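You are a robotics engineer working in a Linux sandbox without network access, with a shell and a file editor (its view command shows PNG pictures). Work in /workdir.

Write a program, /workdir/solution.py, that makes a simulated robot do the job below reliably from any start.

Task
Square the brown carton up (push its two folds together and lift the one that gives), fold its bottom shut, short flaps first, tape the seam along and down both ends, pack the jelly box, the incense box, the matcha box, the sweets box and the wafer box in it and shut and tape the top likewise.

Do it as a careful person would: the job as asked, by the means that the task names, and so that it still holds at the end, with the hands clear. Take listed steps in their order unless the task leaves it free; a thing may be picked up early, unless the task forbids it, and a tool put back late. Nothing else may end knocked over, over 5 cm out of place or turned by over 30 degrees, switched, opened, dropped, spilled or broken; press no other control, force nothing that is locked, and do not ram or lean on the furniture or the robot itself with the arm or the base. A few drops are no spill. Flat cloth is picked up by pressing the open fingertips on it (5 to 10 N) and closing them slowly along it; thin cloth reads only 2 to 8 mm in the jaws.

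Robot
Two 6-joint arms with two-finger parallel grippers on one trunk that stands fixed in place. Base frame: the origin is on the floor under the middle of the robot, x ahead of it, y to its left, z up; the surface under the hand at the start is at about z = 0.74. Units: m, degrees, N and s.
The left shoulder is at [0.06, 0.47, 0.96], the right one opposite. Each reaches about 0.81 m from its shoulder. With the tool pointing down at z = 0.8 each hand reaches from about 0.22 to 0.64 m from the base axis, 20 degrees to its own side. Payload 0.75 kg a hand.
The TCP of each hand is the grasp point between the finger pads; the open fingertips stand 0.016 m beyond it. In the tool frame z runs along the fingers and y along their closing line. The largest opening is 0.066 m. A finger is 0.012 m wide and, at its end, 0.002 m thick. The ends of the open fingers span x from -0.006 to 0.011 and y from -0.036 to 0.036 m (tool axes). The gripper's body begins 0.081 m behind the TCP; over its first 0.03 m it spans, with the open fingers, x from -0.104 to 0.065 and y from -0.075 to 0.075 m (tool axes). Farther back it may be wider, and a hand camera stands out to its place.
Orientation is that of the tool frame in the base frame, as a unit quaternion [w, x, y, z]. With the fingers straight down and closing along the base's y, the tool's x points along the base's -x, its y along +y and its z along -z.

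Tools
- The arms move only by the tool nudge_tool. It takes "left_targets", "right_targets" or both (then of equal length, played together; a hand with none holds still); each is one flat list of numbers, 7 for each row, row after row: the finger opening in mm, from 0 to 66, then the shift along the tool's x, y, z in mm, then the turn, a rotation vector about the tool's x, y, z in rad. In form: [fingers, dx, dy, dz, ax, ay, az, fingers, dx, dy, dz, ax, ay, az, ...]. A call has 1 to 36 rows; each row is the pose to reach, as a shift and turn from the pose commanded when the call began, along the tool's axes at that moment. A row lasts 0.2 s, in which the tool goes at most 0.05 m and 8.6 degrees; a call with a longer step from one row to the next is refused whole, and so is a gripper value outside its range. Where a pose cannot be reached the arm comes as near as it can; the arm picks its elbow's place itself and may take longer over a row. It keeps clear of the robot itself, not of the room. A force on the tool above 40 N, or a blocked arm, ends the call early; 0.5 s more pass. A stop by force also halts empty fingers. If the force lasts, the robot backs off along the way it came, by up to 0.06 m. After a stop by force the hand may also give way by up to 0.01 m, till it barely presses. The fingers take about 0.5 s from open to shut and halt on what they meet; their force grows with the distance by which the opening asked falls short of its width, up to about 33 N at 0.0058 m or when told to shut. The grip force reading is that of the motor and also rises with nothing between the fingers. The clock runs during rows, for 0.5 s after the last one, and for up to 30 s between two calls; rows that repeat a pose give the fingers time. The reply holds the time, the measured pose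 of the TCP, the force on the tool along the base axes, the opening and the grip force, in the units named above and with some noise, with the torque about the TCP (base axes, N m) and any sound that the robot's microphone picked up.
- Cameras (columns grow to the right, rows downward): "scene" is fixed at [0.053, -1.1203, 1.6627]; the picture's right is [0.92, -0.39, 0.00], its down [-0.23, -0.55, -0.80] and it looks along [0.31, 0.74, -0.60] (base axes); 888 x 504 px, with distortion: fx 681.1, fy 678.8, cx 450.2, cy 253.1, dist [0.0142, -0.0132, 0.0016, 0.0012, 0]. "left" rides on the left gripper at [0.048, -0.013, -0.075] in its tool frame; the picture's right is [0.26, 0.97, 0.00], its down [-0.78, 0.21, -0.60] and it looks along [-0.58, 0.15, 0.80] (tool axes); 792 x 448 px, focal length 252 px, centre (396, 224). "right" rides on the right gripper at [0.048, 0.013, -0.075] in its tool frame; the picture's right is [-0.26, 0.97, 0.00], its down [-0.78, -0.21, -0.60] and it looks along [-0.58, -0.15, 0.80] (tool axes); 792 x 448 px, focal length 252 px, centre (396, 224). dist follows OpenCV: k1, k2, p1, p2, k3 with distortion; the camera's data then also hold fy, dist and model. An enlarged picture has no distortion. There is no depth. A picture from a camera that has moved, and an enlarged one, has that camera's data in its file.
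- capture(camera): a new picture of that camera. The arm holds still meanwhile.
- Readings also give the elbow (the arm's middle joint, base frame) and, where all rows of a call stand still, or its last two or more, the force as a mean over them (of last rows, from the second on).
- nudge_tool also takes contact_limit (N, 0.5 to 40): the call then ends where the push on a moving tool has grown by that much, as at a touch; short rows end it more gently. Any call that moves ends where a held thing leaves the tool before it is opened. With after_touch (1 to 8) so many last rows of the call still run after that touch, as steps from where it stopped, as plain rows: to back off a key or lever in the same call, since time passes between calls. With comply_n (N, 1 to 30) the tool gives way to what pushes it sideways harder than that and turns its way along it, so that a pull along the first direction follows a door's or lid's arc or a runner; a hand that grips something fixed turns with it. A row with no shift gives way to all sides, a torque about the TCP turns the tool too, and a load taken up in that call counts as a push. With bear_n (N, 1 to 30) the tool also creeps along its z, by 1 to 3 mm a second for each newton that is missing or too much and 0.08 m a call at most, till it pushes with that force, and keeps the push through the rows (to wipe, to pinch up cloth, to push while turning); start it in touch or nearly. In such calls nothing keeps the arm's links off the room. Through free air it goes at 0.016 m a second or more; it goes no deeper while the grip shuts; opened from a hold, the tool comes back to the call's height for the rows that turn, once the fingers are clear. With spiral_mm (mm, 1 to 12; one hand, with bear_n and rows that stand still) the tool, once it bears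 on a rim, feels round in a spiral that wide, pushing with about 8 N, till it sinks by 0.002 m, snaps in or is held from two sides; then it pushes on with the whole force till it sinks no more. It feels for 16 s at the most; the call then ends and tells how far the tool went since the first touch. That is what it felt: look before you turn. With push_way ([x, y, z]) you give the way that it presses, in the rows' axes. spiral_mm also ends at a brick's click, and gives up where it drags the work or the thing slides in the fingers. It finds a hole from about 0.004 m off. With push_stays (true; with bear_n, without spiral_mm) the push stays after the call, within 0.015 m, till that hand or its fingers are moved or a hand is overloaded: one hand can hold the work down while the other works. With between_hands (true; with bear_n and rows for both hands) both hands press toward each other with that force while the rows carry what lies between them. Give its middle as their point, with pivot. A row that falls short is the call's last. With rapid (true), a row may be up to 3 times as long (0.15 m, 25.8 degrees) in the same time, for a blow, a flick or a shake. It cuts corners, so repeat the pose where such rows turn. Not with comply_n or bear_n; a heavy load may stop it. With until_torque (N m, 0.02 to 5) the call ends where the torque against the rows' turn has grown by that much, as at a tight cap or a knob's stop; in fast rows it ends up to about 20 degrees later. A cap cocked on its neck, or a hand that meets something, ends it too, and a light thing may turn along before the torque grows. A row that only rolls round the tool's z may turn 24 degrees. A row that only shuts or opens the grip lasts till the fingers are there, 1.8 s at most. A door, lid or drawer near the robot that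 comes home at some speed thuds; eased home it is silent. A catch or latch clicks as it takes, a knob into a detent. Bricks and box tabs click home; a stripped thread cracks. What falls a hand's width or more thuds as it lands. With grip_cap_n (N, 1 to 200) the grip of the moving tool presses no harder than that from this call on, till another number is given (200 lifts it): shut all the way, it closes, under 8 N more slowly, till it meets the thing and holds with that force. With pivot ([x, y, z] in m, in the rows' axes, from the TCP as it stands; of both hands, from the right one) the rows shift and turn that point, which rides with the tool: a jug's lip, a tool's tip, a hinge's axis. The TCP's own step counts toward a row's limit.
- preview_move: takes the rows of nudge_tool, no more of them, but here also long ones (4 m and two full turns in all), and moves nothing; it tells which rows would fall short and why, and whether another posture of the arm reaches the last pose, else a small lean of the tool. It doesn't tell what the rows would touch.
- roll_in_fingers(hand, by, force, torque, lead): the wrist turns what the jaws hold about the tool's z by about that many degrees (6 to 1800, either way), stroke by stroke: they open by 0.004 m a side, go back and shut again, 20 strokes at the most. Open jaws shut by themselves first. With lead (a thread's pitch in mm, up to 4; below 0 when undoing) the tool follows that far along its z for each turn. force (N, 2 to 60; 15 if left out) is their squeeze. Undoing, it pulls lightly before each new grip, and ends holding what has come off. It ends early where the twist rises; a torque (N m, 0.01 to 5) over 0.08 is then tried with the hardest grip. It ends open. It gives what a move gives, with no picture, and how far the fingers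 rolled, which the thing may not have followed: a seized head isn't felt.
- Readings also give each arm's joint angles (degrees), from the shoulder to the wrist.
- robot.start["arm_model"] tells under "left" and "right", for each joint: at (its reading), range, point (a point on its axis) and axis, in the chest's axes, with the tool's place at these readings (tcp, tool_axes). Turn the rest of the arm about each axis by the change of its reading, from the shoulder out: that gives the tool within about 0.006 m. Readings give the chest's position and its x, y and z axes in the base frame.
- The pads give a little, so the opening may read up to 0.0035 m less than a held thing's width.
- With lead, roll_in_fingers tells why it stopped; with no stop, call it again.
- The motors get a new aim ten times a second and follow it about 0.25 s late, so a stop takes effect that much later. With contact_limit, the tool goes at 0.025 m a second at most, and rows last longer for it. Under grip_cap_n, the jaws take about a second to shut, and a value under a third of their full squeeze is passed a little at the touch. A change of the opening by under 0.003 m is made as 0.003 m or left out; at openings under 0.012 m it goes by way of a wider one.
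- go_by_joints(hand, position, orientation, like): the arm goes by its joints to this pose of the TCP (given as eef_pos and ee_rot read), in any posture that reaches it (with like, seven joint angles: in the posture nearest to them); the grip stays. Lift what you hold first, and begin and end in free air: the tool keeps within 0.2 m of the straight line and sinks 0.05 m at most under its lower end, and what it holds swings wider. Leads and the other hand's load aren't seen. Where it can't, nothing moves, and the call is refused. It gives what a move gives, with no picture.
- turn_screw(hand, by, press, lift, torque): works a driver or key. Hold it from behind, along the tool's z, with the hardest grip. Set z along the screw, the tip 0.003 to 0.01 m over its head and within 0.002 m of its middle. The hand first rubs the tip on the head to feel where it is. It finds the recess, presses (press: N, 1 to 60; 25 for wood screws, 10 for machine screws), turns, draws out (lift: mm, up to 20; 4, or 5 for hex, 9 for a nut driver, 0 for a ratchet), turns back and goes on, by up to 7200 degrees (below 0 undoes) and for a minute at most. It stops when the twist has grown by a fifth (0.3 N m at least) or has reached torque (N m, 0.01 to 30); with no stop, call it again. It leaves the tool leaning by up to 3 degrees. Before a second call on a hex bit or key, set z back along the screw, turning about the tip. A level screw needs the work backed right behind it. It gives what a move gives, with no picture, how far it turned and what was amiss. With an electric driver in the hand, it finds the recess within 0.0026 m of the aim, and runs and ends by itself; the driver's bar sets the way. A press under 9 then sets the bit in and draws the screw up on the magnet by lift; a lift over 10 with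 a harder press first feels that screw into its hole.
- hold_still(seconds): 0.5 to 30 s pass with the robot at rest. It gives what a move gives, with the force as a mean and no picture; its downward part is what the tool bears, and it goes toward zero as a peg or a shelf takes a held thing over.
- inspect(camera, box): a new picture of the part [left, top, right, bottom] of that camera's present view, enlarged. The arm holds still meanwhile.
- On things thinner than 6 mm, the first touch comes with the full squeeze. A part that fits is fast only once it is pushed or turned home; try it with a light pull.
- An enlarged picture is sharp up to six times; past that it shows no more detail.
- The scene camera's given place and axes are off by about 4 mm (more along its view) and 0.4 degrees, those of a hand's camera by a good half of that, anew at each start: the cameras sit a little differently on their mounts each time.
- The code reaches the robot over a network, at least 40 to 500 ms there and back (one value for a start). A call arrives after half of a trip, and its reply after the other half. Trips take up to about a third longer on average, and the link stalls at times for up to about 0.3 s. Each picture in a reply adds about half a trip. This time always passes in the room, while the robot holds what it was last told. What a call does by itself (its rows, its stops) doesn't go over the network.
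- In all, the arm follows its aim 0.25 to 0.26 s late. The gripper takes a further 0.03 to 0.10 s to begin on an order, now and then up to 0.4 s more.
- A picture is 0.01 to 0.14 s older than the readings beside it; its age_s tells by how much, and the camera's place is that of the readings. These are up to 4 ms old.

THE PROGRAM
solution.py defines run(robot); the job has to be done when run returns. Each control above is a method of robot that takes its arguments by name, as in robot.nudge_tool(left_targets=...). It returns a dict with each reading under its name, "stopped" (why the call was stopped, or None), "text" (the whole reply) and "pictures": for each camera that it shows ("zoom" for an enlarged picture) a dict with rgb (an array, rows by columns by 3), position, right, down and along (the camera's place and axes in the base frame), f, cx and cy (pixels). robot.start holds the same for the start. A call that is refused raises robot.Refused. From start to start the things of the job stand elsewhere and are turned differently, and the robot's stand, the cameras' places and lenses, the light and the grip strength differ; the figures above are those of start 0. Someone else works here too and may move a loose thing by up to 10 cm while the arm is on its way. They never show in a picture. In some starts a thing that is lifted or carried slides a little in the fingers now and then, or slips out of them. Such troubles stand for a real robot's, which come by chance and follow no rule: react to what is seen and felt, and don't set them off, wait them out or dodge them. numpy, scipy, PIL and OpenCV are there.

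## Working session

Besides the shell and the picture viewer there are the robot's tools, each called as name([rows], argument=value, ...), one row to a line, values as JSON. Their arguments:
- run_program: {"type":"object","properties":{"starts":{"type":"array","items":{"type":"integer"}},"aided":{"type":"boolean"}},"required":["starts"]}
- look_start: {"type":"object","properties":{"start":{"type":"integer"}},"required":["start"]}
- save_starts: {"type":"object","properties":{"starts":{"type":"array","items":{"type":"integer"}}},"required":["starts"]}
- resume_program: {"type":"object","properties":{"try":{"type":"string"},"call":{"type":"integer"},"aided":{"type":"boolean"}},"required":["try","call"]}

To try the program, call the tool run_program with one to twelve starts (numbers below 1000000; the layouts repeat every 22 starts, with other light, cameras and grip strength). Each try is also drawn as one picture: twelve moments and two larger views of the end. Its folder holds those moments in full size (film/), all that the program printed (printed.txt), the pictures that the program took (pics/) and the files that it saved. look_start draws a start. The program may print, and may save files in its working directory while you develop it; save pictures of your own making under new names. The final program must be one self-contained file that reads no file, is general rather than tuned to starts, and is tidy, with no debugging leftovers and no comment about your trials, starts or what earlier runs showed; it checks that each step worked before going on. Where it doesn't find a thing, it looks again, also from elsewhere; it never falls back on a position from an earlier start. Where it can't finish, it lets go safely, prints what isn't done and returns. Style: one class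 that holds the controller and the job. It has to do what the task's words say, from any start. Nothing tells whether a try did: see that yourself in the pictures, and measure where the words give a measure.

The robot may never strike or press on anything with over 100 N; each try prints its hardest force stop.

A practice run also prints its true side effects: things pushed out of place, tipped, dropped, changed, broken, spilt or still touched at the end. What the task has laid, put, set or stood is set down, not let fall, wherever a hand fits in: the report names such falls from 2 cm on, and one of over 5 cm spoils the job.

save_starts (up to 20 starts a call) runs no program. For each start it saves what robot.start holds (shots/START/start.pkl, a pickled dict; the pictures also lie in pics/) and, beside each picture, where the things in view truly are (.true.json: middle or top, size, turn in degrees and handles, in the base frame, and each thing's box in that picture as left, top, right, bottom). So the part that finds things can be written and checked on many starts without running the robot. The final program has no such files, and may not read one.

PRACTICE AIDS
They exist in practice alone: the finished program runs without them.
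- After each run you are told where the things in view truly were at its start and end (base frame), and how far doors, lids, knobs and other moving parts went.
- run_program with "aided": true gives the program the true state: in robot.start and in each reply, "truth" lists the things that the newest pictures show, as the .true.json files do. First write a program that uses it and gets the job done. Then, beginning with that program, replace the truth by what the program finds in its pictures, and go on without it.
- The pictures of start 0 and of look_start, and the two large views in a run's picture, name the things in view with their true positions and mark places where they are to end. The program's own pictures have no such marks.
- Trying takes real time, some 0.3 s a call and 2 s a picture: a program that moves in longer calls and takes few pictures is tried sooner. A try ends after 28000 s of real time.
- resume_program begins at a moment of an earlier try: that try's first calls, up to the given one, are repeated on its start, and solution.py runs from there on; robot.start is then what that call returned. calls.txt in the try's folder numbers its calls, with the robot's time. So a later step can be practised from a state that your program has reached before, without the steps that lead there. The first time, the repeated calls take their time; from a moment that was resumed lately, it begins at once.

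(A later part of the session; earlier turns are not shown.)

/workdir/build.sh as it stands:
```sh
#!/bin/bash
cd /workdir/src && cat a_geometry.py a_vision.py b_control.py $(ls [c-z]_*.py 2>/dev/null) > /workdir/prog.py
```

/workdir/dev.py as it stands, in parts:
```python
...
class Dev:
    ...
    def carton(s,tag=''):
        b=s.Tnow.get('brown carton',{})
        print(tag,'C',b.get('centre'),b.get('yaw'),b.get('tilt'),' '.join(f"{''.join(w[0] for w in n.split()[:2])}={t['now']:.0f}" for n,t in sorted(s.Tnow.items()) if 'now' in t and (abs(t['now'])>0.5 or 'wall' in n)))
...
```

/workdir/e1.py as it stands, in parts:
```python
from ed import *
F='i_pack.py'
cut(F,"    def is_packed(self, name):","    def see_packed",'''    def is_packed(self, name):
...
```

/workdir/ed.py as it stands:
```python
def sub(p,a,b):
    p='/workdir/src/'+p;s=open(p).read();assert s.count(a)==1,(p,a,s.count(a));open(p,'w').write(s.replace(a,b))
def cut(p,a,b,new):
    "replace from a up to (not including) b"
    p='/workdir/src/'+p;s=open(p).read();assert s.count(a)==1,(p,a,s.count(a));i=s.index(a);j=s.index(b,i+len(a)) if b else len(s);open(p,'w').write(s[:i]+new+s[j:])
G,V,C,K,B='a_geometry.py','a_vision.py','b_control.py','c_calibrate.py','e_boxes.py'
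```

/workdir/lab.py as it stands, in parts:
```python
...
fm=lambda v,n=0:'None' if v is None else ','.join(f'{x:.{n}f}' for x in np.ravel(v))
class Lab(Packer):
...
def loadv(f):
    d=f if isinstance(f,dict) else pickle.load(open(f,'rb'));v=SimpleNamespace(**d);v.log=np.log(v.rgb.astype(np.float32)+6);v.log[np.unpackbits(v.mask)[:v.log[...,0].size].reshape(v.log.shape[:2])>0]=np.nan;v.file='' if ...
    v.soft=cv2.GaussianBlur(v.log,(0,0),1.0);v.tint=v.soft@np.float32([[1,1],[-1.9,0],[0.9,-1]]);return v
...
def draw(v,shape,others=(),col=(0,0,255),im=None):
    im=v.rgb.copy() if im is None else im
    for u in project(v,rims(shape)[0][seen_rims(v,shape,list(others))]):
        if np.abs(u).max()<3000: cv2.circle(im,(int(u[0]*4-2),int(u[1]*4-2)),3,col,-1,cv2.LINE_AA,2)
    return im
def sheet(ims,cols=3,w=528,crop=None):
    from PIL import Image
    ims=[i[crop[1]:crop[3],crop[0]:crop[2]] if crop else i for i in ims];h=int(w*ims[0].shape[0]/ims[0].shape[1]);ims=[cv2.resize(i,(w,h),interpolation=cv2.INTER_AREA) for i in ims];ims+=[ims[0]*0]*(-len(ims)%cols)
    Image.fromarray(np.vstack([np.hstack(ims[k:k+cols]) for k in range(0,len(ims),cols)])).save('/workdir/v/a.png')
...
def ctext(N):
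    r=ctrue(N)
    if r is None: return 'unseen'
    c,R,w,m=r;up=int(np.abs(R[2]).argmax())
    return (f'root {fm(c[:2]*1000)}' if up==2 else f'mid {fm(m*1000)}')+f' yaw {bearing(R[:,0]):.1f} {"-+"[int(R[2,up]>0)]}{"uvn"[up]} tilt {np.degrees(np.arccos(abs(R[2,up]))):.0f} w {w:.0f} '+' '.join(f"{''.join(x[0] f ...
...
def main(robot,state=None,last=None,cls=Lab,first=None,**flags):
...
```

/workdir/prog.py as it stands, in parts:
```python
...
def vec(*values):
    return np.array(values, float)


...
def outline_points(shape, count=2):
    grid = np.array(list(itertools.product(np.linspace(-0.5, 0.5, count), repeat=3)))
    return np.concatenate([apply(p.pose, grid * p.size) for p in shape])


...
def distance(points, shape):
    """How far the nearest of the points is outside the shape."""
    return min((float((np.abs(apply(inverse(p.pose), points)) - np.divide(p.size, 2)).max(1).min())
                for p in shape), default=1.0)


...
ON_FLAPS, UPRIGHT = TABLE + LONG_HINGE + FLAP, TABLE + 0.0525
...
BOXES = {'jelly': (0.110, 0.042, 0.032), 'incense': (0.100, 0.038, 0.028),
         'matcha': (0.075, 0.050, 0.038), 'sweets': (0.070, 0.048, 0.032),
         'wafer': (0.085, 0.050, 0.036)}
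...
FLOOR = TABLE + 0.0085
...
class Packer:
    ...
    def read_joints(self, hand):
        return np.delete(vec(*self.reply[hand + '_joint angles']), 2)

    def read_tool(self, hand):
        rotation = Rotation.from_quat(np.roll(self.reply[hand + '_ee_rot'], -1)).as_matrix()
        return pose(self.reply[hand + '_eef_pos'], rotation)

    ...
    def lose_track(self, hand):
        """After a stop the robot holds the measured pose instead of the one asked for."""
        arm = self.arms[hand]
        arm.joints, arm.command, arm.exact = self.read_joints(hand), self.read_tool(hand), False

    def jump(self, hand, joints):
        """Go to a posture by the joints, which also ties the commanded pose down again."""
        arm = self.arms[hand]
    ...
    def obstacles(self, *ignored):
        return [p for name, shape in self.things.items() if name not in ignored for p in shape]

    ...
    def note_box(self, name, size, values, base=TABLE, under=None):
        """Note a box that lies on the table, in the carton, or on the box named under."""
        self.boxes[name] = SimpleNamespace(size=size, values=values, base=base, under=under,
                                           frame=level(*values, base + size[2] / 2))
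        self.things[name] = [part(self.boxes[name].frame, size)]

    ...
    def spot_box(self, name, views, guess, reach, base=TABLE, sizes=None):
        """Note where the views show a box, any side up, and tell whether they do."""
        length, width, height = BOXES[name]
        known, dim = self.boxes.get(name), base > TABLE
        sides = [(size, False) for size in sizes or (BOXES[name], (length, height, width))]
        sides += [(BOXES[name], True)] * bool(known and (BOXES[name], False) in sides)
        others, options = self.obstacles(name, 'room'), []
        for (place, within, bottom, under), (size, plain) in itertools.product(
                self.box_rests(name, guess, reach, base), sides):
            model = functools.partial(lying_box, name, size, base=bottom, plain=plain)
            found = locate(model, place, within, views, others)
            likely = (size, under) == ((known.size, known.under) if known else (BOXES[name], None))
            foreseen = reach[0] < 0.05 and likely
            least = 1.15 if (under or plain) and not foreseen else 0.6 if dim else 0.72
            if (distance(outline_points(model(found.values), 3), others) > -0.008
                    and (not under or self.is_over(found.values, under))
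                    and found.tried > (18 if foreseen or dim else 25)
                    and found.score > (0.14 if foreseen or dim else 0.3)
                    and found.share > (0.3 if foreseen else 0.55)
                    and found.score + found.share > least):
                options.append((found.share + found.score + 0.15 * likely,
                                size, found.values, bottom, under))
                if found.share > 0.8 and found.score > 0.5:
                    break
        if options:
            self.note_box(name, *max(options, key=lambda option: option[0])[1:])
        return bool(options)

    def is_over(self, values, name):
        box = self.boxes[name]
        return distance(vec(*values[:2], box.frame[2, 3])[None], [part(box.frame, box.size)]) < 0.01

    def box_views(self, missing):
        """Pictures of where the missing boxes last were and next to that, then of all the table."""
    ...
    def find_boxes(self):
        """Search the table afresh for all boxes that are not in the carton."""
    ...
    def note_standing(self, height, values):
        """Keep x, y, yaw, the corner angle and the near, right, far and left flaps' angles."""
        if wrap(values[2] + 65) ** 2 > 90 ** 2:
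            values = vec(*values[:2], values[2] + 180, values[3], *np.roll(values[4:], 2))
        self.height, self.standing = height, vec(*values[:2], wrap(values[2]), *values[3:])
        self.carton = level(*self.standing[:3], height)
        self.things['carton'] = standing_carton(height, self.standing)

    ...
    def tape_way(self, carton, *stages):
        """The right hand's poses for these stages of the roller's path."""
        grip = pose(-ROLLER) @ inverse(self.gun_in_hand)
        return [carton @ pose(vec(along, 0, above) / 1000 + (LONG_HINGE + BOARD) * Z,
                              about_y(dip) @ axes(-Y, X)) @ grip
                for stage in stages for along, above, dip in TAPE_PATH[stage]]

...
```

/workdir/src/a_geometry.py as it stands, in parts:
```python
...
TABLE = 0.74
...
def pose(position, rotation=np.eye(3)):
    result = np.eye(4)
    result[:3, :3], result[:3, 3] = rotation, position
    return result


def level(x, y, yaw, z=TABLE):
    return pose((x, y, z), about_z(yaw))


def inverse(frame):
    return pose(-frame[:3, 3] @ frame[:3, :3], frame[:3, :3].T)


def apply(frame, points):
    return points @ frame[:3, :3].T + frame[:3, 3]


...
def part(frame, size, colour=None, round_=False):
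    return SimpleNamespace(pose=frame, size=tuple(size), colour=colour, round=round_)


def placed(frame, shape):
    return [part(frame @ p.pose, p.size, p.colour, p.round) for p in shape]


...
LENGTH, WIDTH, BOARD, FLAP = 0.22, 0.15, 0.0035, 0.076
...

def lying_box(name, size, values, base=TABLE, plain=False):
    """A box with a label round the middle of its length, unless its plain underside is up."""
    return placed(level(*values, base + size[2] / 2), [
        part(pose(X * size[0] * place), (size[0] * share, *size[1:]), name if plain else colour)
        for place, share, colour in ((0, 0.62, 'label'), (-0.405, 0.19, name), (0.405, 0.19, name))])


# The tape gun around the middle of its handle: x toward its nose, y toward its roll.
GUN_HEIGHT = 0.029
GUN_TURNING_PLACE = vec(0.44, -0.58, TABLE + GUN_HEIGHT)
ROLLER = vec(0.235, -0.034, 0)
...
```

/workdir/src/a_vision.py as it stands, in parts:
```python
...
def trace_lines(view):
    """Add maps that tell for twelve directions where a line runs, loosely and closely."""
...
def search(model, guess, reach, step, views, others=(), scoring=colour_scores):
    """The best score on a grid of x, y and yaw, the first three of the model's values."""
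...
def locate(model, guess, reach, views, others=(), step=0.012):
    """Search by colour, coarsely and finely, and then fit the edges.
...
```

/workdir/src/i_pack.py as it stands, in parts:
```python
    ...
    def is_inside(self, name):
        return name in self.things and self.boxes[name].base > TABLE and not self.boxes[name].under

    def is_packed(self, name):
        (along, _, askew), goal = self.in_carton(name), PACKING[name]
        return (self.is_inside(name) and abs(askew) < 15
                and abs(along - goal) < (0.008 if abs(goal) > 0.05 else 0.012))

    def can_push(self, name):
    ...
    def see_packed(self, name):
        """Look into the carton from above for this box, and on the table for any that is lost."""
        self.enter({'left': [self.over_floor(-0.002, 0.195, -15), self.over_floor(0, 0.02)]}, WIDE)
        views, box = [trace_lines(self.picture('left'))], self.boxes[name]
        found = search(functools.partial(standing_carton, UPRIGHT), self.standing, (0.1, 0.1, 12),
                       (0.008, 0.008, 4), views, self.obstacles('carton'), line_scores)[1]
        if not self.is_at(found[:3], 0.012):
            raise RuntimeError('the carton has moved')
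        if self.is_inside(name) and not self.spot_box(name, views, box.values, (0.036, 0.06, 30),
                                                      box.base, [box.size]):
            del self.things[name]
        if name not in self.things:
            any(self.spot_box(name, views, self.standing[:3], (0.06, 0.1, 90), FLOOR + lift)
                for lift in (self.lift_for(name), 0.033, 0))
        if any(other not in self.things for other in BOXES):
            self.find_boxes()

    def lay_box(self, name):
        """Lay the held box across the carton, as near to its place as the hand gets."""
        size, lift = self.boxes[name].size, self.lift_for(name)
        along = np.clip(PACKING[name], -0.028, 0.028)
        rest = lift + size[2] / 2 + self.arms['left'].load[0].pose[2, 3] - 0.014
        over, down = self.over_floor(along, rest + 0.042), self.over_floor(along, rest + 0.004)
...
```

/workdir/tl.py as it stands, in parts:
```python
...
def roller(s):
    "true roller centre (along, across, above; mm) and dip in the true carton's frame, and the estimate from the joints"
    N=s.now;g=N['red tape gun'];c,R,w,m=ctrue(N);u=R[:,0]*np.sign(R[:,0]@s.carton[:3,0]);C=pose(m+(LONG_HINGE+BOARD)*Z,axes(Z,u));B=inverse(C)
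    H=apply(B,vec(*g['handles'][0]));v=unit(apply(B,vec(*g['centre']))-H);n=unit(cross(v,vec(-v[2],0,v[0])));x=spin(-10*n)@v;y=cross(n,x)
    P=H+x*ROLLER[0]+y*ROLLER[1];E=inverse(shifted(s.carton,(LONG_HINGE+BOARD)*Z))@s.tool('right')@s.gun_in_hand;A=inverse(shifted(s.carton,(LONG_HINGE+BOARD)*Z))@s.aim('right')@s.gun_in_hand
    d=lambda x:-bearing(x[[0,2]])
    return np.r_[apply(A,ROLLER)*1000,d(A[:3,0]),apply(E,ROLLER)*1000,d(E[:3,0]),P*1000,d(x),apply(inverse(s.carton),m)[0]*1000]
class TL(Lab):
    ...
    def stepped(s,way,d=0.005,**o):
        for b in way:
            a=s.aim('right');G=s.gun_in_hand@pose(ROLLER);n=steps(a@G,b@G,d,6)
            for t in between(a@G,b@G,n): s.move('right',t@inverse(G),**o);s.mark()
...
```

View /workdir/v/a.png

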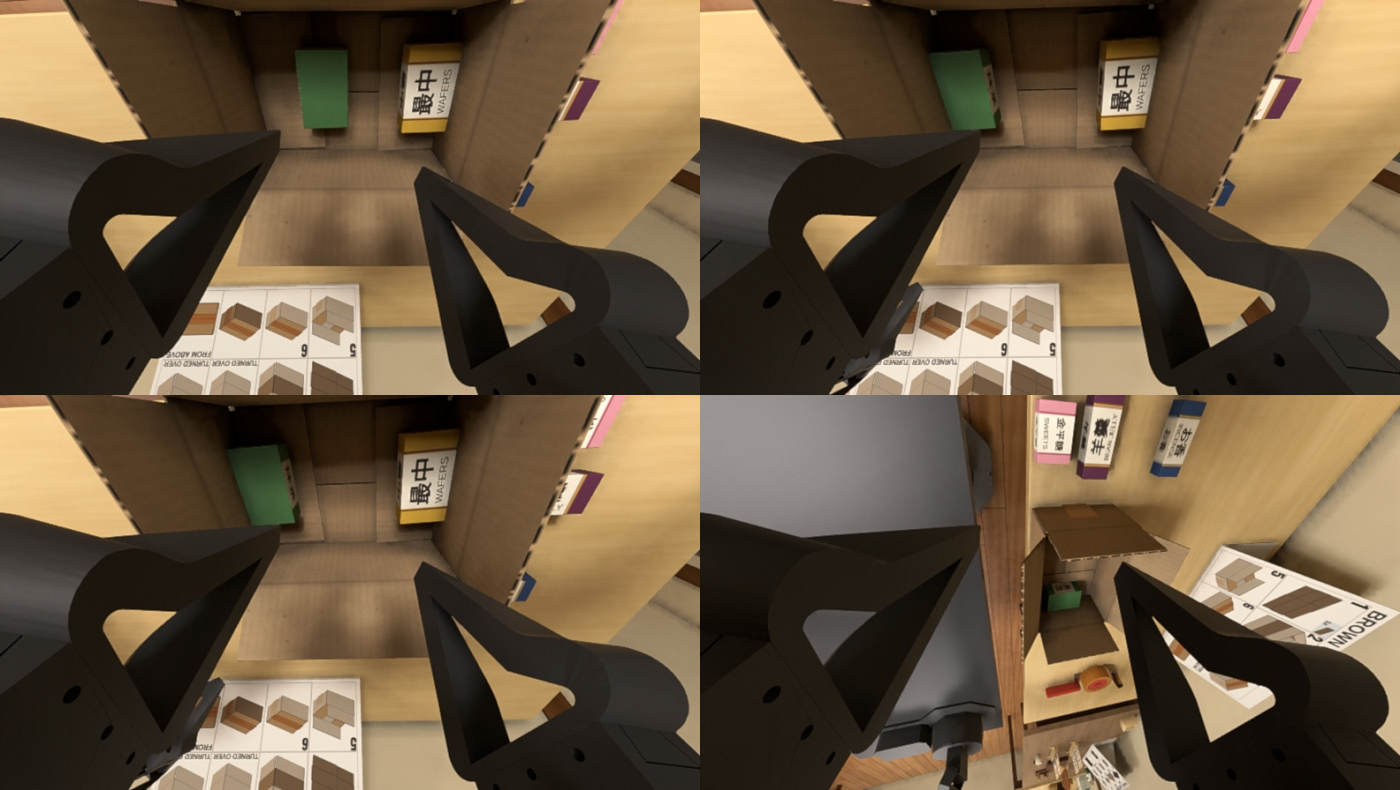

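```bash
cd /workdir && cat > /tmp/a.py <<'E'
from lab import *
s=Lab(None,'117_start8:over')
s.note_standing(UPRIGHT,vec(.354,-.003,-92,92,-30,0,-31,-3))
s.note_box('wafer',BOXES['wafer'],vec(.345,.089,0),FLOOR)
ims=[]
for n in (528,544):
  v=trace_lines(loadv(f'runs/117_start8/v0{n}_left.pkl'))
  found = search(functools.partial(standing_carton, UPRIGHT), s.standing, (0.1, 0.1, 12),(0.008, 0.008, 4), [v], s.obstacles('carton'), line_scores)[1]
  print('carton',found)
  others=s.obstacles('matcha','room')
  for size,plain in ((BOXES['matcha'],False),(BOXES['matcha'],True),((.075,.038,.05),False),((.075,.038,.05),True)):
    model=functools.partial(lying_box,'matcha',size,base=FLOOR,plain=plain)
    f=locate(model,vec(.346,-.088,0),(0.036,0.06,30),[v],others)
    print(n,size,plain,f.values,f'tried {f.tried} score {f.score:.2f} share {f.share:.2f} dist {distance(outline_points(model(f.values),3),others)*1000:.0f}')
    if size==BOXES['matcha']: ims.append(draw(v,model(f.values),others))
sheet(ims,cols=2,w=700,crop=(150,0,560,230))
E
python - < /tmp/a.py; sed -n 1,266p src/a_vision.py | grep -n "def \|^[A-Z_]* =" 
```

```text
carton [  0.354  -0.003 -92.     92.    -30.      0.    -31.     -3.   ]
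528 (0.075, 0.05, 0.038) False [  0.3529  -0.1054 -27.6083] tried 37 score 0.40 share 0.27 dist -1
528 (0.075, 0.05, 0.038) True [ 0.3456 -0.0995  0.8632] tried 40 score 0.44 share 0.50 dist 2
528 (0.075, 0.038, 0.05) False [  0.3497  -0.1027 -25.4668] tried 35 score 0.37 share 0.23 dist -1
528 (0.075, 0.038, 0.05) True [  0.3446  -0.0916 -23.3587] tried 18 score 0.50 share 0.33 dist 2
carton [  0.354  -0.011 -92.     92.    -30.      0.    -31.     -3.   ]
544 (0.075, 0.05, 0.038) False [  0.3536  -0.1116 -32.6433] tried 36 score 0.40 share 0.22 dist -0
544 (0.075, 0.05, 0.038) True [  0.3482  -0.0958 -20.1813] tried 17 score 0.49 share 0.41 dist 2
544 (0.075, 0.038, 0.05) False [  0.3502  -0.1065 -25.5182] tried 39 score 0.39 share 0.26 dist -1
544 (0.075, 0.038, 0.05) True [  0.3479  -0.1017 -25.3405] tried 32 score 0.52 share 0.22 dist -2
6:COLOURS = {'carton': (0.095, 0.02, 0.055, 0.25), 'label': (0.11, -0.37, 0.15, 0.2),
13:def camera_frame(shot):
17:def pixels(view, local):
26:def project(view, points):
30:def sample(image, places):
39:def develop(view, hulls):
54:def table_tints(view, shape):
61:def commonest(tints):
66:def likeness(tints, colours):
72:def rim(size, round_):
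87:def rims(shape):
95:def hidden(eyes, points, shape):
108:def seen_rims(view, shape, others):
120:def colour_scores(view, shape, others, motions, margin):
140:def trace_lines(view):
161:def board_scores(view, boards, covers, motions, margin):
186:def line_scores(view, shape, others, motions=np.eye(4)[None], margin=0):
190:def loose_scores(view, shape, others, motions, margin):
197:def search(model, guess, reach, step, views, others=(), scoring=colour_scores):
214:def match_edges(view, shape, others, window):
240:def misses(match, points):
244:def fit(model, guess, spread, views, others=(), windows=(0.008, 0.005, 0.003, 0.002)):
256:        def residuals(trial):
```

View /workdir/v/a.png

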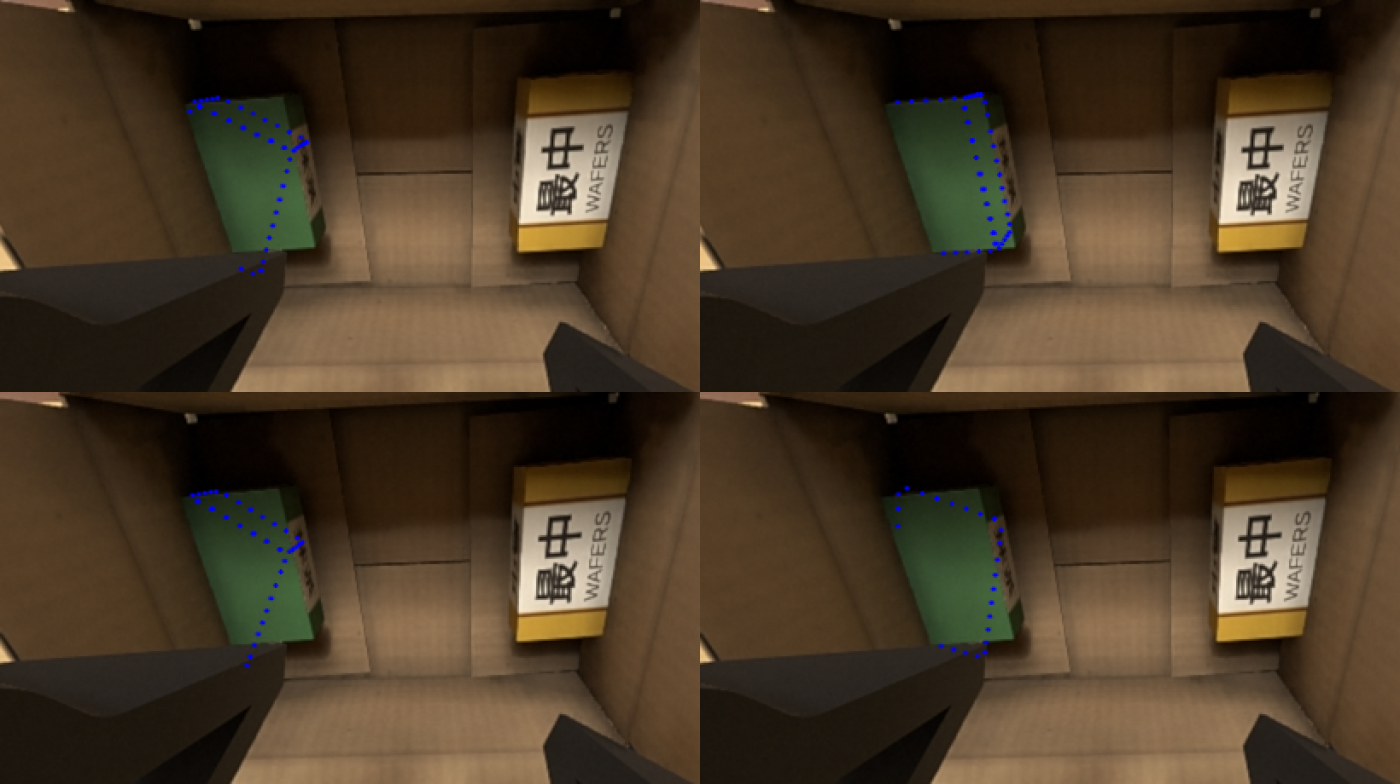

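```bash
cd /workdir && sed -n 1,12p src/a_vision.py; sed -n 66,139p src/a_vision.py; sed -n 197,266p src/a_vision.py; cat /tmp/fb.py
```

```text
# ---------------------------------------------------------------- pictures

# Hue and warmth against the table, and how far each may be off.
COLOURS = {'carton': (0.095, 0.02, 0.055, 0.25), 'label': (0.11, -0.37, 0.15, 0.2),
           'jelly': (1.0, -0.25, 0.33, 0.3), 'incense': (0.23, -1.1, 0.3, 0.42),
           'matcha': (-0.68, -0.35, 0.33, 0.3), 'sweets': (0.56, -0.16, 0.2, 0.25),
           'wafer': (-0.43, 0.7, 0.22, 0.33), 'red': (0.95, 0.65, 0.4, 0.38),
           'tape': (-0.12, 0.67, 0.17, 0.3)}


def likeness(tints, colours):
    """How well each tint, taken against the table's, goes with a row from COLOURS."""
    return np.exp(-0.5 * (((tints - colours[..., :2]) / colours[..., 2:]) ** 2).sum(-1) ** 2)


@functools.lru_cache(None)
def rim(size, round_):
    """Rows of a point on the rim of a face, the way out of the face there and its normal."""
    half, rows = np.divide(size, 2), []
    if round_:
        return np.array([(heading(angle) * half + Z * half, heading(angle), Z)
                         for angle in range(0, 360, 10)])
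    for a, b, c in itertools.permutations(range(3)):
        if min(size[b], size[c]) > 0.01:
            normal, out, along = np.eye(3)[[a, b, c]]
            spots = np.linspace(0.004 - half[c], half[c] - 0.004, int(size[c] / 0.008) + 1)
            rows += [((i * normal + k * out) * half + along * spot, k * out, i * normal)
                     for i in (1, -1) for k in (1, -1) for spot in spots]
    return np.array(rows)


def rims(shape):
    """The rim points of all the parts, with their ways out and their normals."""
    rows = [rim(tuple(np.round(p.size, 4)), p.round) @ p.pose[:3, :3].T for p in shape]
    points = np.concatenate([row[:, 0] + p.pose[:3, 3] for row, p in zip(rows, shape)])
    rows = np.concatenate(rows)
    return points, rows[:, 1], rows[:, 2]


def hidden(eyes, points, shape):
    """Which of the points a part of the shape hides from the eye."""
    covered = np.zeros(len(points), bool)
    for p in shape:
        back, half = inverse(p.pose), np.multiply(p.size, (0.37, 0.37, 0.5) if p.round else 0.5)
        start = apply(back, eyes)
        ray = apply(back, points) - start + 1e-12
        a, b = (-half - start) / ray, (half - start) / ray
        near, far = np.minimum(a, b).max(1), np.maximum(a, b).min(1)
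        covered |= (near < far) & (near < 1) & (far > 0)
    return covered


def seen_rims(view, shape, others):
    """The numbers of the rim points that show as an edge in the view."""
    points, outs, normals = rims(shape)
    eye = view.pose[:3, 3]
    sight = eye - points
    chosen = np.flatnonzero((sight * normals).sum(1) > 0.2 * np.linalg.norm(sight, axis=1))
    points, outs, normals = points[chosen], outs[chosen], normals[chosen]
    beyond = points + 0.002 * outs - 0.0015 * normals
    return chosen[~hidden(eye, points - 0.001 * outs + 0.0005 * normals, shape + others)
                  & ~hidden(beyond + 1e-5, beyond, shape)]


def colour_scores(view, shape, others, motions, margin):
    """For each motion of the shape, how well the picture has its colours and only inside of it."""
    chosen = seen_rims(view, shape, others)
    chosen = chosen[::len(chosen) // 160 + 1]
    points, outs, _ = (rows[chosen] for rows in rims(shape))
    colours = np.concatenate([[COLOURS[p.colour]] * len(rims([p])[0]) for p in shape])[chosen]
    eye, outside = view.pose[:3, 3], points + margin * outs
    free = ~hidden(eye, 3 * outside - 2 * eye, shape)
    points = np.r_[points - min(margin, 0.007) * outs, outside[free]].astype(np.float32)
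    colours = np.r_[colours, colours[free]].astype(np.float32)
    signs = np.r_[np.ones(len(free)), -np.ones(free.sum())] / max(len(free), 1)
    scores = []
    for some in np.array_split((inverse(view.pose) @ motions).astype(np.float32),
                               len(motions) // 1000 + 1):
        local = points @ some[:, :3, :3].transpose(0, 2, 1) + some[:, None, :3, 3]
        like = likeness(sample(view.tint, pixels(view, local)) - view.table, colours)
        scores.append(np.nan_to_num(like - 0.3 * (signs > 0)) @ signs)
    return np.concatenate(scores)


def search(model, guess, reach, step, views, others=(), scoring=colour_scores):
    """The best score on a grid of x, y and yaw, the first three of the model's values."""
    xs, ys, yaws = (guess[k] + step[k] * np.arange(-(reach[k] // step[k]), reach[k] // step[k] + 1)
                    for k in range(3))
    places = np.array(list(itertools.product(xs, ys)))
    motions = np.tile(np.eye(4), (len(places), 1, 1))
    motions[:, :2, 3] = places - guess[:2]
    best = (-math.inf, guess)
    for yaw in yaws:
        shape = model(vec(*guess[:2], yaw, *guess[3:]))
        scores = sum(scoring(view, shape, list(others), motions, max(0.004, 0.7 * step[0]))
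                     for view in views)
        if scores.max() > best[0]:
            best = (scores.max(), vec(*places[scores.argmax()], yaw, *guess[3:]))
    return best


def match_edges(view, shape, others, window):
    """For the rim points in view, the first clear edge that a path out of the face crosses."""
    chosen = seen_rims(view, shape, others)
    points, outs, normals = (rows[chosen] for rows in rims(shape))
    places = project(view, points)
    along = project(view, points + 1e-3 * np.cross(normals, outs)) - places
    along /= np.linalg.norm(along, axis=1, keepdims=True) + 1e-9
    across = along[:, ::-1] * (1, -1)
    across *= np.sign(((project(view, points + 1e-3 * outs) - places) * across).sum(1))[:, None]
    scale = view.focal[0] / norm(shape[0].pose[:3, 3] - view.pose[:3, 3])
    half = max(window * scale, 2.0) + 1
    track = np.arange(-half, half + 0.01, 0.5)
    line = places[:, None] + across[:, None] * track[:, None]
    profile = sum(sample(view.log, line + k * along[:, None]) for k in (-1.5, 0, 1.5)) / 3
    clear = np.isfinite(profile).all((1, 2))
    slope = 2 * np.linalg.norm(
        gaussian_filter1d(np.nan_to_num(profile), 1.0, axis=1, order=1, mode='nearest'), axis=2)
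    before, here, after = slope[:, :-2], slope[:, 1:-1], slope[:, 2:]
    peaks = (here > before) & (here >= after) & (here > np.maximum(0.05, 0.3 * slope.max(1))[:, None])
    found = np.flatnonzero(clear & peaks.any(1))
    at = found, peaks[found].argmax(1)
    step = track[at[1] + 1] + 0.25 * (before - after)[at] / (before - 2 * here + after)[at]
    return SimpleNamespace(view=view, chosen=chosen[found], across=across[found], scale=scale,
                           places=places[found] + across[found] * step[:, None], tried=clear.sum())


def misses(match, points):
    return ((project(match.view, points[match.chosen]) - match.places) * match.across).sum(1)


def fit(model, guess, spread, views, others=(), windows=(0.008, 0.005, 0.003, 0.002)):
    """Fit the shape model(values) to the edges in the views, from a guess with this spread.

    Gives the values, their information matrix, and how many rim points were looked at and
    what share of these lie on an edge.
    """
    guess, spread = np.array(guess, float), np.array(spread, float)
    scaled = np.zeros(len(guess))
    for window in windows:
        shape = model(guess + scaled * spread)
        matches = [match_edges(view, shape, list(others), window) for view in views]

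        def residuals(trial):
            points = rims(model(guess + trial * spread))[0]
            return np.concatenate([misses(m, points) / max(window * m.scale / 5, 0.6)
                                   for m in matches] + [trial])
        solution = least_squares(residuals, scaled, loss='cauchy', max_nfev=12)
        scaled = solution.x
    tried, good = sum(m.tried for m in matches), (np.abs(solution.fun[:-len(guess)]) < 2).sum()
    return SimpleNamespace(values=guess + scaled * spread, tried=tried, share=good / max(tried, 1),
                           information=solution.jac.T @ solution.jac / np.outer(spread, spread))


from lab import *
def tsize(n,t): l,w,h=BOXES[n];return (l,h,w) if 60<t['tilt']<120 else (l,w,h)
def err(s,n,t):
    if n not in s.things: return n[0]+':MISSING'
    b=s.boxes[n];d=(b.frame[:3,3]-t['centre'])*1000;y=wrap(b.values[2]-t['yaw'],180)
    return f"{n[0]}:{fm(d)},{y:.0f}(t{t['tilt']} z{t['centre'][2]})" if norm(d[:2])>7.5 or abs(d[2])>4 or abs(y)>6 else ''
bad=0
for k in range(1,7):
    L=open(f'runs/116_start{k}/log.txt').read();F=sorted(glob.glob(f'runs/116_start{k}/v0*.pkl'));N=[int(f.split('/')[-1][1:5]) for f in F]
    for d,c in re.findall(r'\[drop(\d) call (\d+)',L):
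        c=int(c);s=Lab(None,f'116_start{k}:parked');V=[]
        for f,n in list(zip(F,N))[::-1]:
            if n>c: continue
            v=loadv(f)
            if V and (v.pose[2,3]<.93 or n<V[0].call-5 and v.pose[2,3]<1.0): break
            V.insert(0,v)
        for n in BOXES: t=v.truth[n+' box'];s.note_box(n,tsize(n,t),vec(*t['centre'][:2],t['yaw']))
        s.go_home=lambda *a:None;used=[]
        def bv(m):
            for v in V: used.append(1);yield v
        s.box_views=bv;t0=time.time()
        try: Packer.find_boxes(s)
        except RuntimeError as e: pass
        E=[err(s,n,V[-1].truth[n+' box']) for n in BOXES];bad+=sum(map(bool,E))
        print(k,d,f'{len(used)}/{len(V)} {time.time()-t0:.0f}s',*filter(None,E),*[f'[{n} on {b.under}]' for n,b in s.boxes.items() if b.under])
print(bad)
```

```bash
cd /workdir && cp -r src src_117 && cat > /tmp/e.py <<'E'
from ed import *
cut(G,'def lying_box(','\n\n# The tape gun around','''def lying_box(name, size, values, base=TABLE, plain=False):
    """A box with a label round the middle of its length, maybe with its plain underside up."""
    bands = [part(pose(X * size[0] * place), (size[0] * share, *size[1:]), colour)
             for place, share, colour in ((0, 0.62, 'label'), (-0.405, 0.19, name), (0.405, 0.19, name))]
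    underside = part(pose(Z * size[2] / 2), (*size[:2], 0.002), name)
    return placed(level(*values, base + size[2] / 2), bands + [underside] * plain)
''')
E
python - < /tmp/e.py; ./build.sh; grep -n "def lying_box" -A10 src/a_geometry.py; python - < /tmp/a.py; python - < /tmp/fb.py
```

```text
349:def lying_box(name, size, values, base=TABLE, plain=False):
350-    """A box with a label round the middle of its length, maybe with its plain underside up."""
351-    bands = [part(pose(X * size[0] * place), (size[0] * share, *size[1:]), colour)
352-             for place, share, colour in ((0, 0.62, 'label'), (-0.405, 0.19, name), (0.405, 0.19, name))]
353-    underside = part(pose(Z * size[2] / 2), (*size[:2], 0.002), name)
354-    return placed(level(*values, base + size[2] / 2), bands + [underside] * plain)
355-
356-
357-# The tape gun around the middle of its handle: x toward its nose, y toward its roll.
358-GUN_HEIGHT = 0.029
359-GUN_TURNING_PLACE = vec(0.44, -0.58, TABLE + GUN_HEIGHT)
carton [  0.354  -0.003 -92.     92.    -30.      0.    -31.     -3.   ]
528 (0.075, 0.05, 0.038) False [  0.3529  -0.1054 -27.6083] tried 37 score 0.40 share 0.27 dist -1
528 (0.075, 0.05, 0.038) True [  0.3496  -0.0961 -18.4714] tried 17 score 0.39 share 0.29 dist 0
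528 (0.075, 0.038, 0.05) False [  0.3497  -0.1027 -25.4668] tried 35 score 0.37 share 0.23 dist -1
528 (0.075, 0.038, 0.05) True [ 0.3448 -0.0886  0.3375] tried 53 score 0.28 share 0.47 dist 2
carton [  0.354  -0.011 -92.     92.    -30.      0.    -31.     -3.   ]
544 (0.075, 0.05, 0.038) False [  0.3536  -0.1116 -32.6433] tried 36 score 0.40 share 0.22 dist -0
544 (0.075, 0.05, 0.038) True [  0.3481  -0.0953 -19.889 ] tried 17 score 0.49 share 0.41 dist 2
544 (0.075, 0.038, 0.05) False [  0.3502  -0.1065 -25.5182] tried 39 score 0.39 share 0.26 dist -1
544 (0.075, 0.038, 0.05) True [  0.3475  -0.0935 -21.5905] tried 26 score 0.48 share 0.23 dist 2
1 0 1/5 10s [jelly on sweets]
1 1 1/1 5s
1 2 1/1 6s
1 3 1/1 3s
1 4 1/1 4s i:MISSING
2 0 1/1 4s s:MISSING
2 1 1/1 8s [matcha on jelly]
2 2 1/13 9s [jelly on sweets]
2 3 1/1 3s
2 4 1/1 6s
3 0 2/2 10s [matcha on jelly]
4 0 1/1 5s
4 1 1/1 4s
4 2 1/1 4s
4 3 1/3 5s [jelly on sweets]
4 4 3/13 10s [matcha on incense]
5 0 1/1 4s
5 1 1/1 7s i:MISSING s:MISSING
5 2 1/5 7s [incense on wafer]
5 3 2/2 9s
5 4 1/1 4s s:MISSING
6 0 1/5 7s [matcha on incense]
6 1 1/1 8s s:MISSING
6 2 1/1 9s s:MISSING
6 3 1/5 7s
6 4 1/8 8s [jelly on matcha]
7
```

View /workdir/v/a.png

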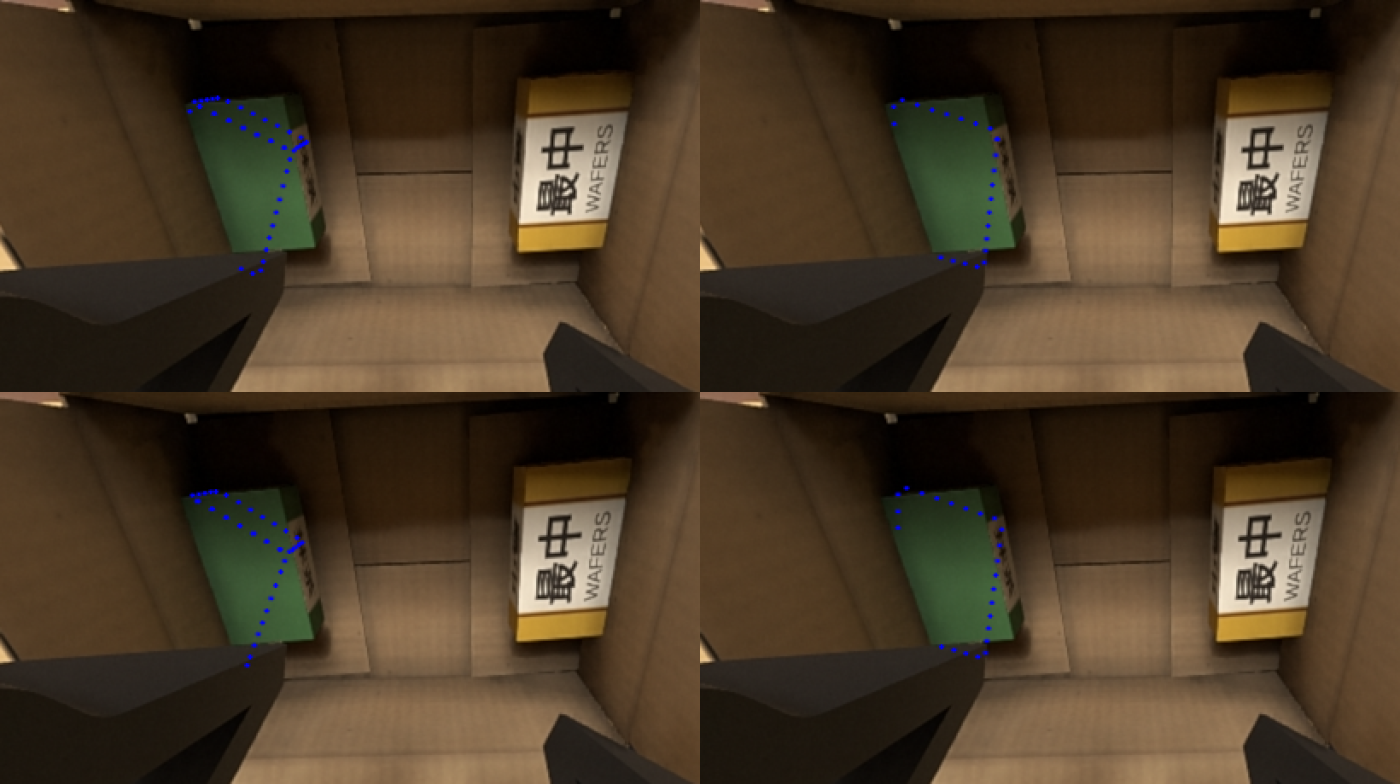

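```bash
cd /workdir && grep -n -B7 -A8 '!593' runs/117_start10/log.txt | cut -c1-210; echo; grep -n -i -B4 -A6 'force\|stopped' runs/117_start9/log.txt | cut -c1-210 | head -50
```

```text
74-Trouble: a move was cut short: stopped in row 3 (left hand): the held thing left the tool; the commanded pose is now the measured one
75-#576 true 350,-4,-91,92,-31,0,-31,0 err 2,1,0,-1,-1,-2,2,-1 score 221  
76-#582 find_boxes j:0,-0,0 tilt90 i:1,2,0 m:0,1,1 s:1,1,-0
77-#582 see_packed  | mid 350,-4,792 yaw 88.4 +v tilt 
78-   !590 stopped in row 3 (left hand): the held thing left the tool; the commanded pose is now the measured one
79-     q 36,28,94,3,58,125 F-6,4,-1
80-Trouble: a move was cut short: stopped in row 3 (left hand): the held thing left the tool; the commanded pose is now the measured one
81:   !593 stopped in row 6 (left hand): the force on the tool passed its limit at 40 N (the readings are from after the stop); the commanded pose is now the measured one
82-     q 36,32,96,3,52,125 F-6,5,0
83-   !594 stopped in row 4 (left hand): the force on the tool changed by as much as was asked; the commanded pose now lies on the row's line, as far along as the tool got
84-     q 36,33,96,3,50,124 F2,-1,3
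85-#601 true 350,-4,-92,92,-31,0,-31,0 err 1,1,0,-0,-0,0,1,-1 score 264  
86-#607 find_boxes j:1,0,0 tilt90 i:1,2,0 m:0,2,1 s:1,1,-1
87-#607 see_packed  | mid 350,-4,792 yaw 88.4 +v tilt 
88-   j true 363,211,761 y-90 t90 est 364,211,761 y-90  side | m true 412,200,759 y-90 t0 est 412,202,759 y-89 
89-#617 rake_box matcha l pull 25,5 now 438,204,-89 err 1,1,1

70-#606 true 345,-5,-91,92,-32,0,-32,-0 err 6,1,1,-0,-0,1,1,-0 score 236  
71-#612 find_boxes i:5,2,0 s:3,1,1
72-#612 see_packed  | mid 345,-5,792 yaw 88.9 +v tilt 
73-#630 see_packed incense -25,-15,-32 yaw -1 tilt 7 e5,0,0 tilt7 | mid 345,-5,792 yaw 89.0 +v tilt 
74:   !637 stopped in row 3 (left hand): the held thing left the tool; the commanded pose is now the measured one
75-     q 47,14,119,2,48,136 F1,-1,1
76:Trouble: a move was cut short: stopped in row 3 (left hand): the held thing left the tool; the commanded pose is now the measured one
77:   !641 stopped in row 1 (left hand): the force on the tool passed its limit at 50 N (the readings are from after the stop); the commanded pose is now the measured one
78-     q 47,20,120,3,38,135 F-0,1,2
79-#647 true 345,-5,-91,92,-32,0,-32,-0 err 6,1,0,0,-0,0,1,-0 score 241  
80-#653 find_boxes s:4,0,-0
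81-#653 see_packed jelly 28,-17,-30 yaw -1 tilt 6; incense -24,-16,-32 yaw -0 tilt 7; matcha 92,-15,-20 yaw 3 tilt 90; wafer -83,-17,-27 yaw 2 tilt 0 | mid 345,-5,792 yaw 89.0 +v tilt 
82-#671 see_packed jelly 28,-17,-30 yaw -1 tilt 6; incense -24,-16,-32 yaw -0 tilt 7; matcha 92,-15,-20 yaw 3 tilt 90; sweets -0,-13,-0 yaw 1 tilt 5 e5,3,0 tilt5; wafer -83,-17,-27 yaw 2 tilt 0 | mid 345,-5,792
83-[packed call 671 t=1926]
```

```bash
cd /workdir && cat > /tmp/b.py <<'E'
from lab import *
s=Lab(None,'117_start8:over')
s.note_standing(UPRIGHT,vec(.354,-.003,-92,92,-30,0,-31,-3))
s.note_box('wafer',BOXES['wafer'],vec(.345,.089,0),FLOOR)
for n in (528,544):
  v=trace_lines(loadv(f'runs/117_start8/v0{n}_left.pkl'))
  others=s.obstacles('matcha','room')
  for g in (vec(.346,-.088,0),vec(.346,-.084,-3),vec(.35,-.092,2)):
   for reach in ((0.012,0.024,0),(0.012,0.012,0),(0,0,0)):
    model=functools.partial(lying_box,'matcha',BOXES['matcha'],base=FLOOR,plain=True)
    f=locate(model,g,reach,[v],others)
    print(n,g,reach,f.values,f'tried {f.tried} score {f.score:.2f} share {f.share:.2f}')
E
python - < /tmp/b.py
```

```text
528 [ 0.346 -0.088  0.   ] (0.012, 0.024, 0) [  0.3473  -0.0896 -16.4452] tried 27 score 0.39 share 0.33
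528 [ 0.346 -0.088  0.   ] (0.012, 0.012, 0) [  0.3473  -0.0896 -16.4452] tried 27 score 0.39 share 0.33
528 [ 0.346 -0.088  0.   ] (0, 0, 0) [  0.3473  -0.0896 -16.4452] tried 27 score 0.39 share 0.33
528 [ 0.346 -0.084 -3.   ] (0.012, 0.024, 0) [  0.3497  -0.0904 -16.2957] tried 19 score 0.34 share 0.42
528 [ 0.346 -0.084 -3.   ] (0.012, 0.012, 0) [  0.3497  -0.0904 -16.2957] tried 19 score 0.34 share 0.42
528 [ 0.346 -0.084 -3.   ] (0, 0, 0) [  0.3497  -0.0904 -16.2957] tried 19 score 0.34 share 0.42
528 [ 0.35  -0.092  2.   ] (0.012, 0.024, 0) [  0.3477  -0.0951 -14.1745] tried 29 score 0.27 share 0.17
528 [ 0.35  -0.092  2.   ] (0.012, 0.012, 0) [  0.3477  -0.0951 -14.1745] tried 29 score 0.27 share 0.17
528 [ 0.35  -0.092  2.   ] (0, 0, 0) [  0.3477  -0.0951 -14.1745] tried 29 score 0.27 share 0.17
544 [ 0.346 -0.088  0.   ] (0.012, 0.024, 0) [  0.3497  -0.0916 -16.1987] tried 21 score 0.40 share 0.38
544 [ 0.346 -0.088  0.   ] (0.012, 0.012, 0) [  0.3497  -0.0916 -16.1987] tried 21 score 0.40 share 0.38
544 [ 0.346 -0.088  0.   ] (0, 0, 0) [  0.3497  -0.0916 -16.1987] tried 21 score 0.40 share 0.38
544 [ 0.346 -0.084 -3.   ] (0.012, 0.024, 0) [  0.348   -0.0965 -17.1552] tried 24 score 0.41 share 0.33
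544 [ 0.346 -0.084 -3.   ] (0.012, 0.012, 0) [  0.348   -0.0965 -17.1552] tried 24 score 0.41 share 0.33
544 [ 0.346 -0.084 -3.   ] (0, 0, 0) [  0.3497  -0.0918 -16.3344] tried 22 score 0.35 share 0.45
544 [ 0.35  -0.092  2.   ] (0.012, 0.024, 0) [ 0.3488 -0.0971 10.5263] tried 46 score 0.27 share 0.35
544 [ 0.35  -0.092  2.   ] (0.012, 0.012, 0) [ 0.3488 -0.0971 10.5263] tried 46 score 0.27 share 0.35
544 [ 0.35  -0.092  2.   ] (0, 0, 0) [  0.35    -0.0951 -13.8015] tried 26 score 0.27 share 0.46
```

```bash
cd /workdir && cp src/a_geometry.py /tmp/new_geometry.py && cp src_117/a_geometry.py src/ && ./build.sh && python - < /tmp/fb.py | tr '\n' ';' | cut -c1-900; cat > /tmp/e.py <<'E'
from ed import *
sub(C,'''        arm.joints, arm.command, arm.exact = self.read_joints(hand), self.read_tool(hand), False
''','''        arm.joints, arm.command, arm.exact = self.read_joints(hand), self.read_tool(hand), False
        if 'left the tool' in str(self.reply['stopped']):
            arm.load = []
''')
sub(B,'''        if options:
            self.note_box(name, *max(options, key=lambda option: option[0])[1:])
        return bool(options)
''','''        if options:
            _, size, values, bottom, under = max(options, key=lambda option: option[0])
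            self.note_box(name, size, values, max(bottom, FLOOR * self.is_within_walls(values)), under)
        return bool(options)

    def is_within_walls(self, values):
        return self.height == UPRIGHT and all(
            np.abs(apply(inverse(self.carton), values)[:2]) < (LENGTH / 2, WIDTH / 2))
''')
sub('i_pack.py','''        return (self.is_inside(name) and abs(askew) < 15
                and abs(along - goal) < (0.008 if abs(goal) > 0.05 else 0.012))
''','''        return self.is_inside(name) and abs(askew) < 15 and (
            along * np.sign(goal) > abs(goal) - 0.008 if abs(goal) > 0.05 else abs(along - goal) < 0.012)
''')
sub('i_pack.py','''        """Look into the carton from above for this box, and on the table for any that is lost."""''',
'''        """Look into the carton from above for this box, and on the table for any that is lost.

        A box that was laid into the carton and shows nowhere else is taken to be in it still.
        """''')
sub('i_pack.py','''        if self.is_inside(name) and not self.spot_box(name, views, box.values, (0.036, 0.06, 30),
                                                      box.base, [box.size]):
''','''        laid = self.is_inside(name)
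        if laid and not self.spot_box(name, views, box.values, (0.036, 0.06, 30), box.base, [box.size]):
''')
sub('i_pack.py','''        if any(other not in self.things for other in BOXES):
            self.find_boxes()
''','''        try:
            if any(other not in self.things for other in BOXES):
                self.find_boxes()
        except RuntimeError:
            if name in self.things or not laid:
                raise
            self.note_box(name, box.size, box.values, box.base)
''')
E
python - < /tmp/e.py; ./build.sh; python lint.py; grep -n "^LENGTH\|WIDTH =" src/a_geometry.py; grep -n "def apply" -A3 src/a_geometry.py
```

```text
1 0 1/5 8s [jelly on sweets];1 1 1/1 5s;1 2 1/1 6s;1 3 1/1 3s;1 4 1/1 5s i:MISSING;2 0 1/1 4s s:MISSING;2 1 1/1 7s [matcha on jelly];2 2 1/13 9s [jelly on sweets];2 3 1/1 3s;2 4 1/1 5s;3 0 2/2 8s [matcha on jelly];4 0 1/1 5s;4 1 1/1 5s;4 2 1/1 5s;4 3 1/3 6s [jelly on sweets];4 4 3/13 12s [matcha on incense];5 0 1/1 4s;5 1 1/1 7s i:MISSING s:MISSING;5 2 1/5 5s [incense on wafer];5 3 2/2 8s i:MISSING;5 4 1/1 3s s:MISSING;6 0 1/5 6s [matcha on incense];6 1 1/1 7s s:MISSING;6 2 1/1 9s s:MISSING;6 3 1/5 7s;6 4 1/8 8s [jelly on matcha];8;
lines 2763 over100 71 over110 []
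278:LENGTH, WIDTH, BOARD, FLAP = 0.22, 0.15, 0.0035, 0.076
107:def apply(frame, points):
108-    return points @ frame[:3, :3].T + frame[:3, 3]
109-
110-
```

```bash
cd /workdir && diff <(cat src_117/*.py) <(cat src/*.py) | head -70; cp solution.py stress_solution.py; sed -n 40,60p tl.py
```

```text
862a863,864
>         if 'left the tool' in str(self.reply['stopped']):
>             arm.load = []
1408c1410,1411
<             self.note_box(name, *max(options, key=lambda option: option[0])[1:])
---
>             _, size, values, bottom, under = max(options, key=lambda option: option[0])
>             self.note_box(name, size, values, max(bottom, FLOOR * self.is_within_walls(values)), under)
1410a1414,1417
>     def is_within_walls(self, values):
>         return self.height == UPRIGHT and all(
>             np.abs(apply(inverse(self.carton), values)[:2]) < (LENGTH / 2, WIDTH / 2))
> 
2515,2516c2522,2523
<         return (self.is_inside(name) and abs(askew) < 15
<                 and abs(along - goal) < (0.008 if abs(goal) > 0.05 else 0.012))
---
>         return self.is_inside(name) and abs(askew) < 15 and (
>             along * np.sign(goal) > abs(goal) - 0.008 if abs(goal) > 0.05 else abs(along - goal) < 0.012)
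2523c2530,2533
<         """Look into the carton from above for this box, and on the table for any that is lost."""
---
>         """Look into the carton from above for this box, and on the table for any that is lost.
> 
>         A box that was laid into the carton and shows nowhere else is taken to be in it still.
>         """
2530,2531c2540,2541
<         if self.is_inside(name) and not self.spot_box(name, views, box.values, (0.036, 0.06, 30),
<                                                       box.base, [box.size]):
---
>         laid = self.is_inside(name)
>         if laid and not self.spot_box(name, views, box.values, (0.036, 0.06, 30), box.base, [box.size]):
2536,2537c2546,2552
<         if any(other not in self.things for other in BOXES):
<             self.find_boxes()
---
>         try:
>             if any(other not in self.things for other in BOXES):
>                 self.find_boxes()
>         except RuntimeError:
>             if name in self.things or not laid:
>                 raise
>             self.note_box(name, box.size, box.values, box.base)
    v=SimpleNamespace(**s.sv);u=project(v,apply(s.carton,vec(along/1000,0,LONG_HINGE+BOARD+above/1000)))
    r=s.robot.inspect(camera='scene',box=[int(u[0]-half),int(u[1]-half*.7),int(u[0]+half),int(u[1]+half*.7)]);s.n+=1;Image.fromarray(r['pictures']['zoom']['rgb']).save(f'z_{name}.png')
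def scene(s): v=s.picture('scene');s.sv=dict(pose=v.pose,focal=v.focal,centre=v.centre,dist=v.dist)
def brief(run):
    for x in pickle.load(open(glob.glob(f'/workdir/runs/{run}*/rec.pkl')[0],'rb')):
        if x is None: print();continue
        r,h,F=x;print(f'{r[8]:.0f},{r[10]:.0f},{r[11]:.0f}[{r[6]-r[2]:.0f}]{h[6:]}'.replace(' rip','R'),end=' ')
def zooms(run,cols=2,w=600):
    from PIL import Image
    sheet([np.array(Image.open(f)) for f in sorted(glob.glob(f'/workdir/runs/{run}*/z_*.png'))],cols,w)
```

```bash
cd /workdir && cat > solution.py <<'E'
import sys;sys.path.insert(0,'/workdir')
from tl import *
class L(TL):
    def mark(s):
        try: r=roller(s);print(s.n,'cmd',fm(r[[0,1,2,3]]),'est',fm(r[4:8]),'true',fm(r[8:12]),'F',fm(s.carton[:3,:3].T@vec(*s.reply['right_ft_force'])),s.heard[7:],'|',ctext(s.now)[:70])
        except Exception as e: print(s.n,'?',e)
    def roll_tape(s,stage):
        s.rec=[];s.sounds=[];s.stepped(s.tape_way(s.carton,stage),0.012,speed=0.03,turn=12)
        if stage=='seam': raise SystemError('enough')
        return s.sounds
def run(robot):
    main(robot,'117_start10:shut2',cls=L)
E
python -c "import ast;ast.parse(open('solution.py').read())"
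```

```text
(no output)
```

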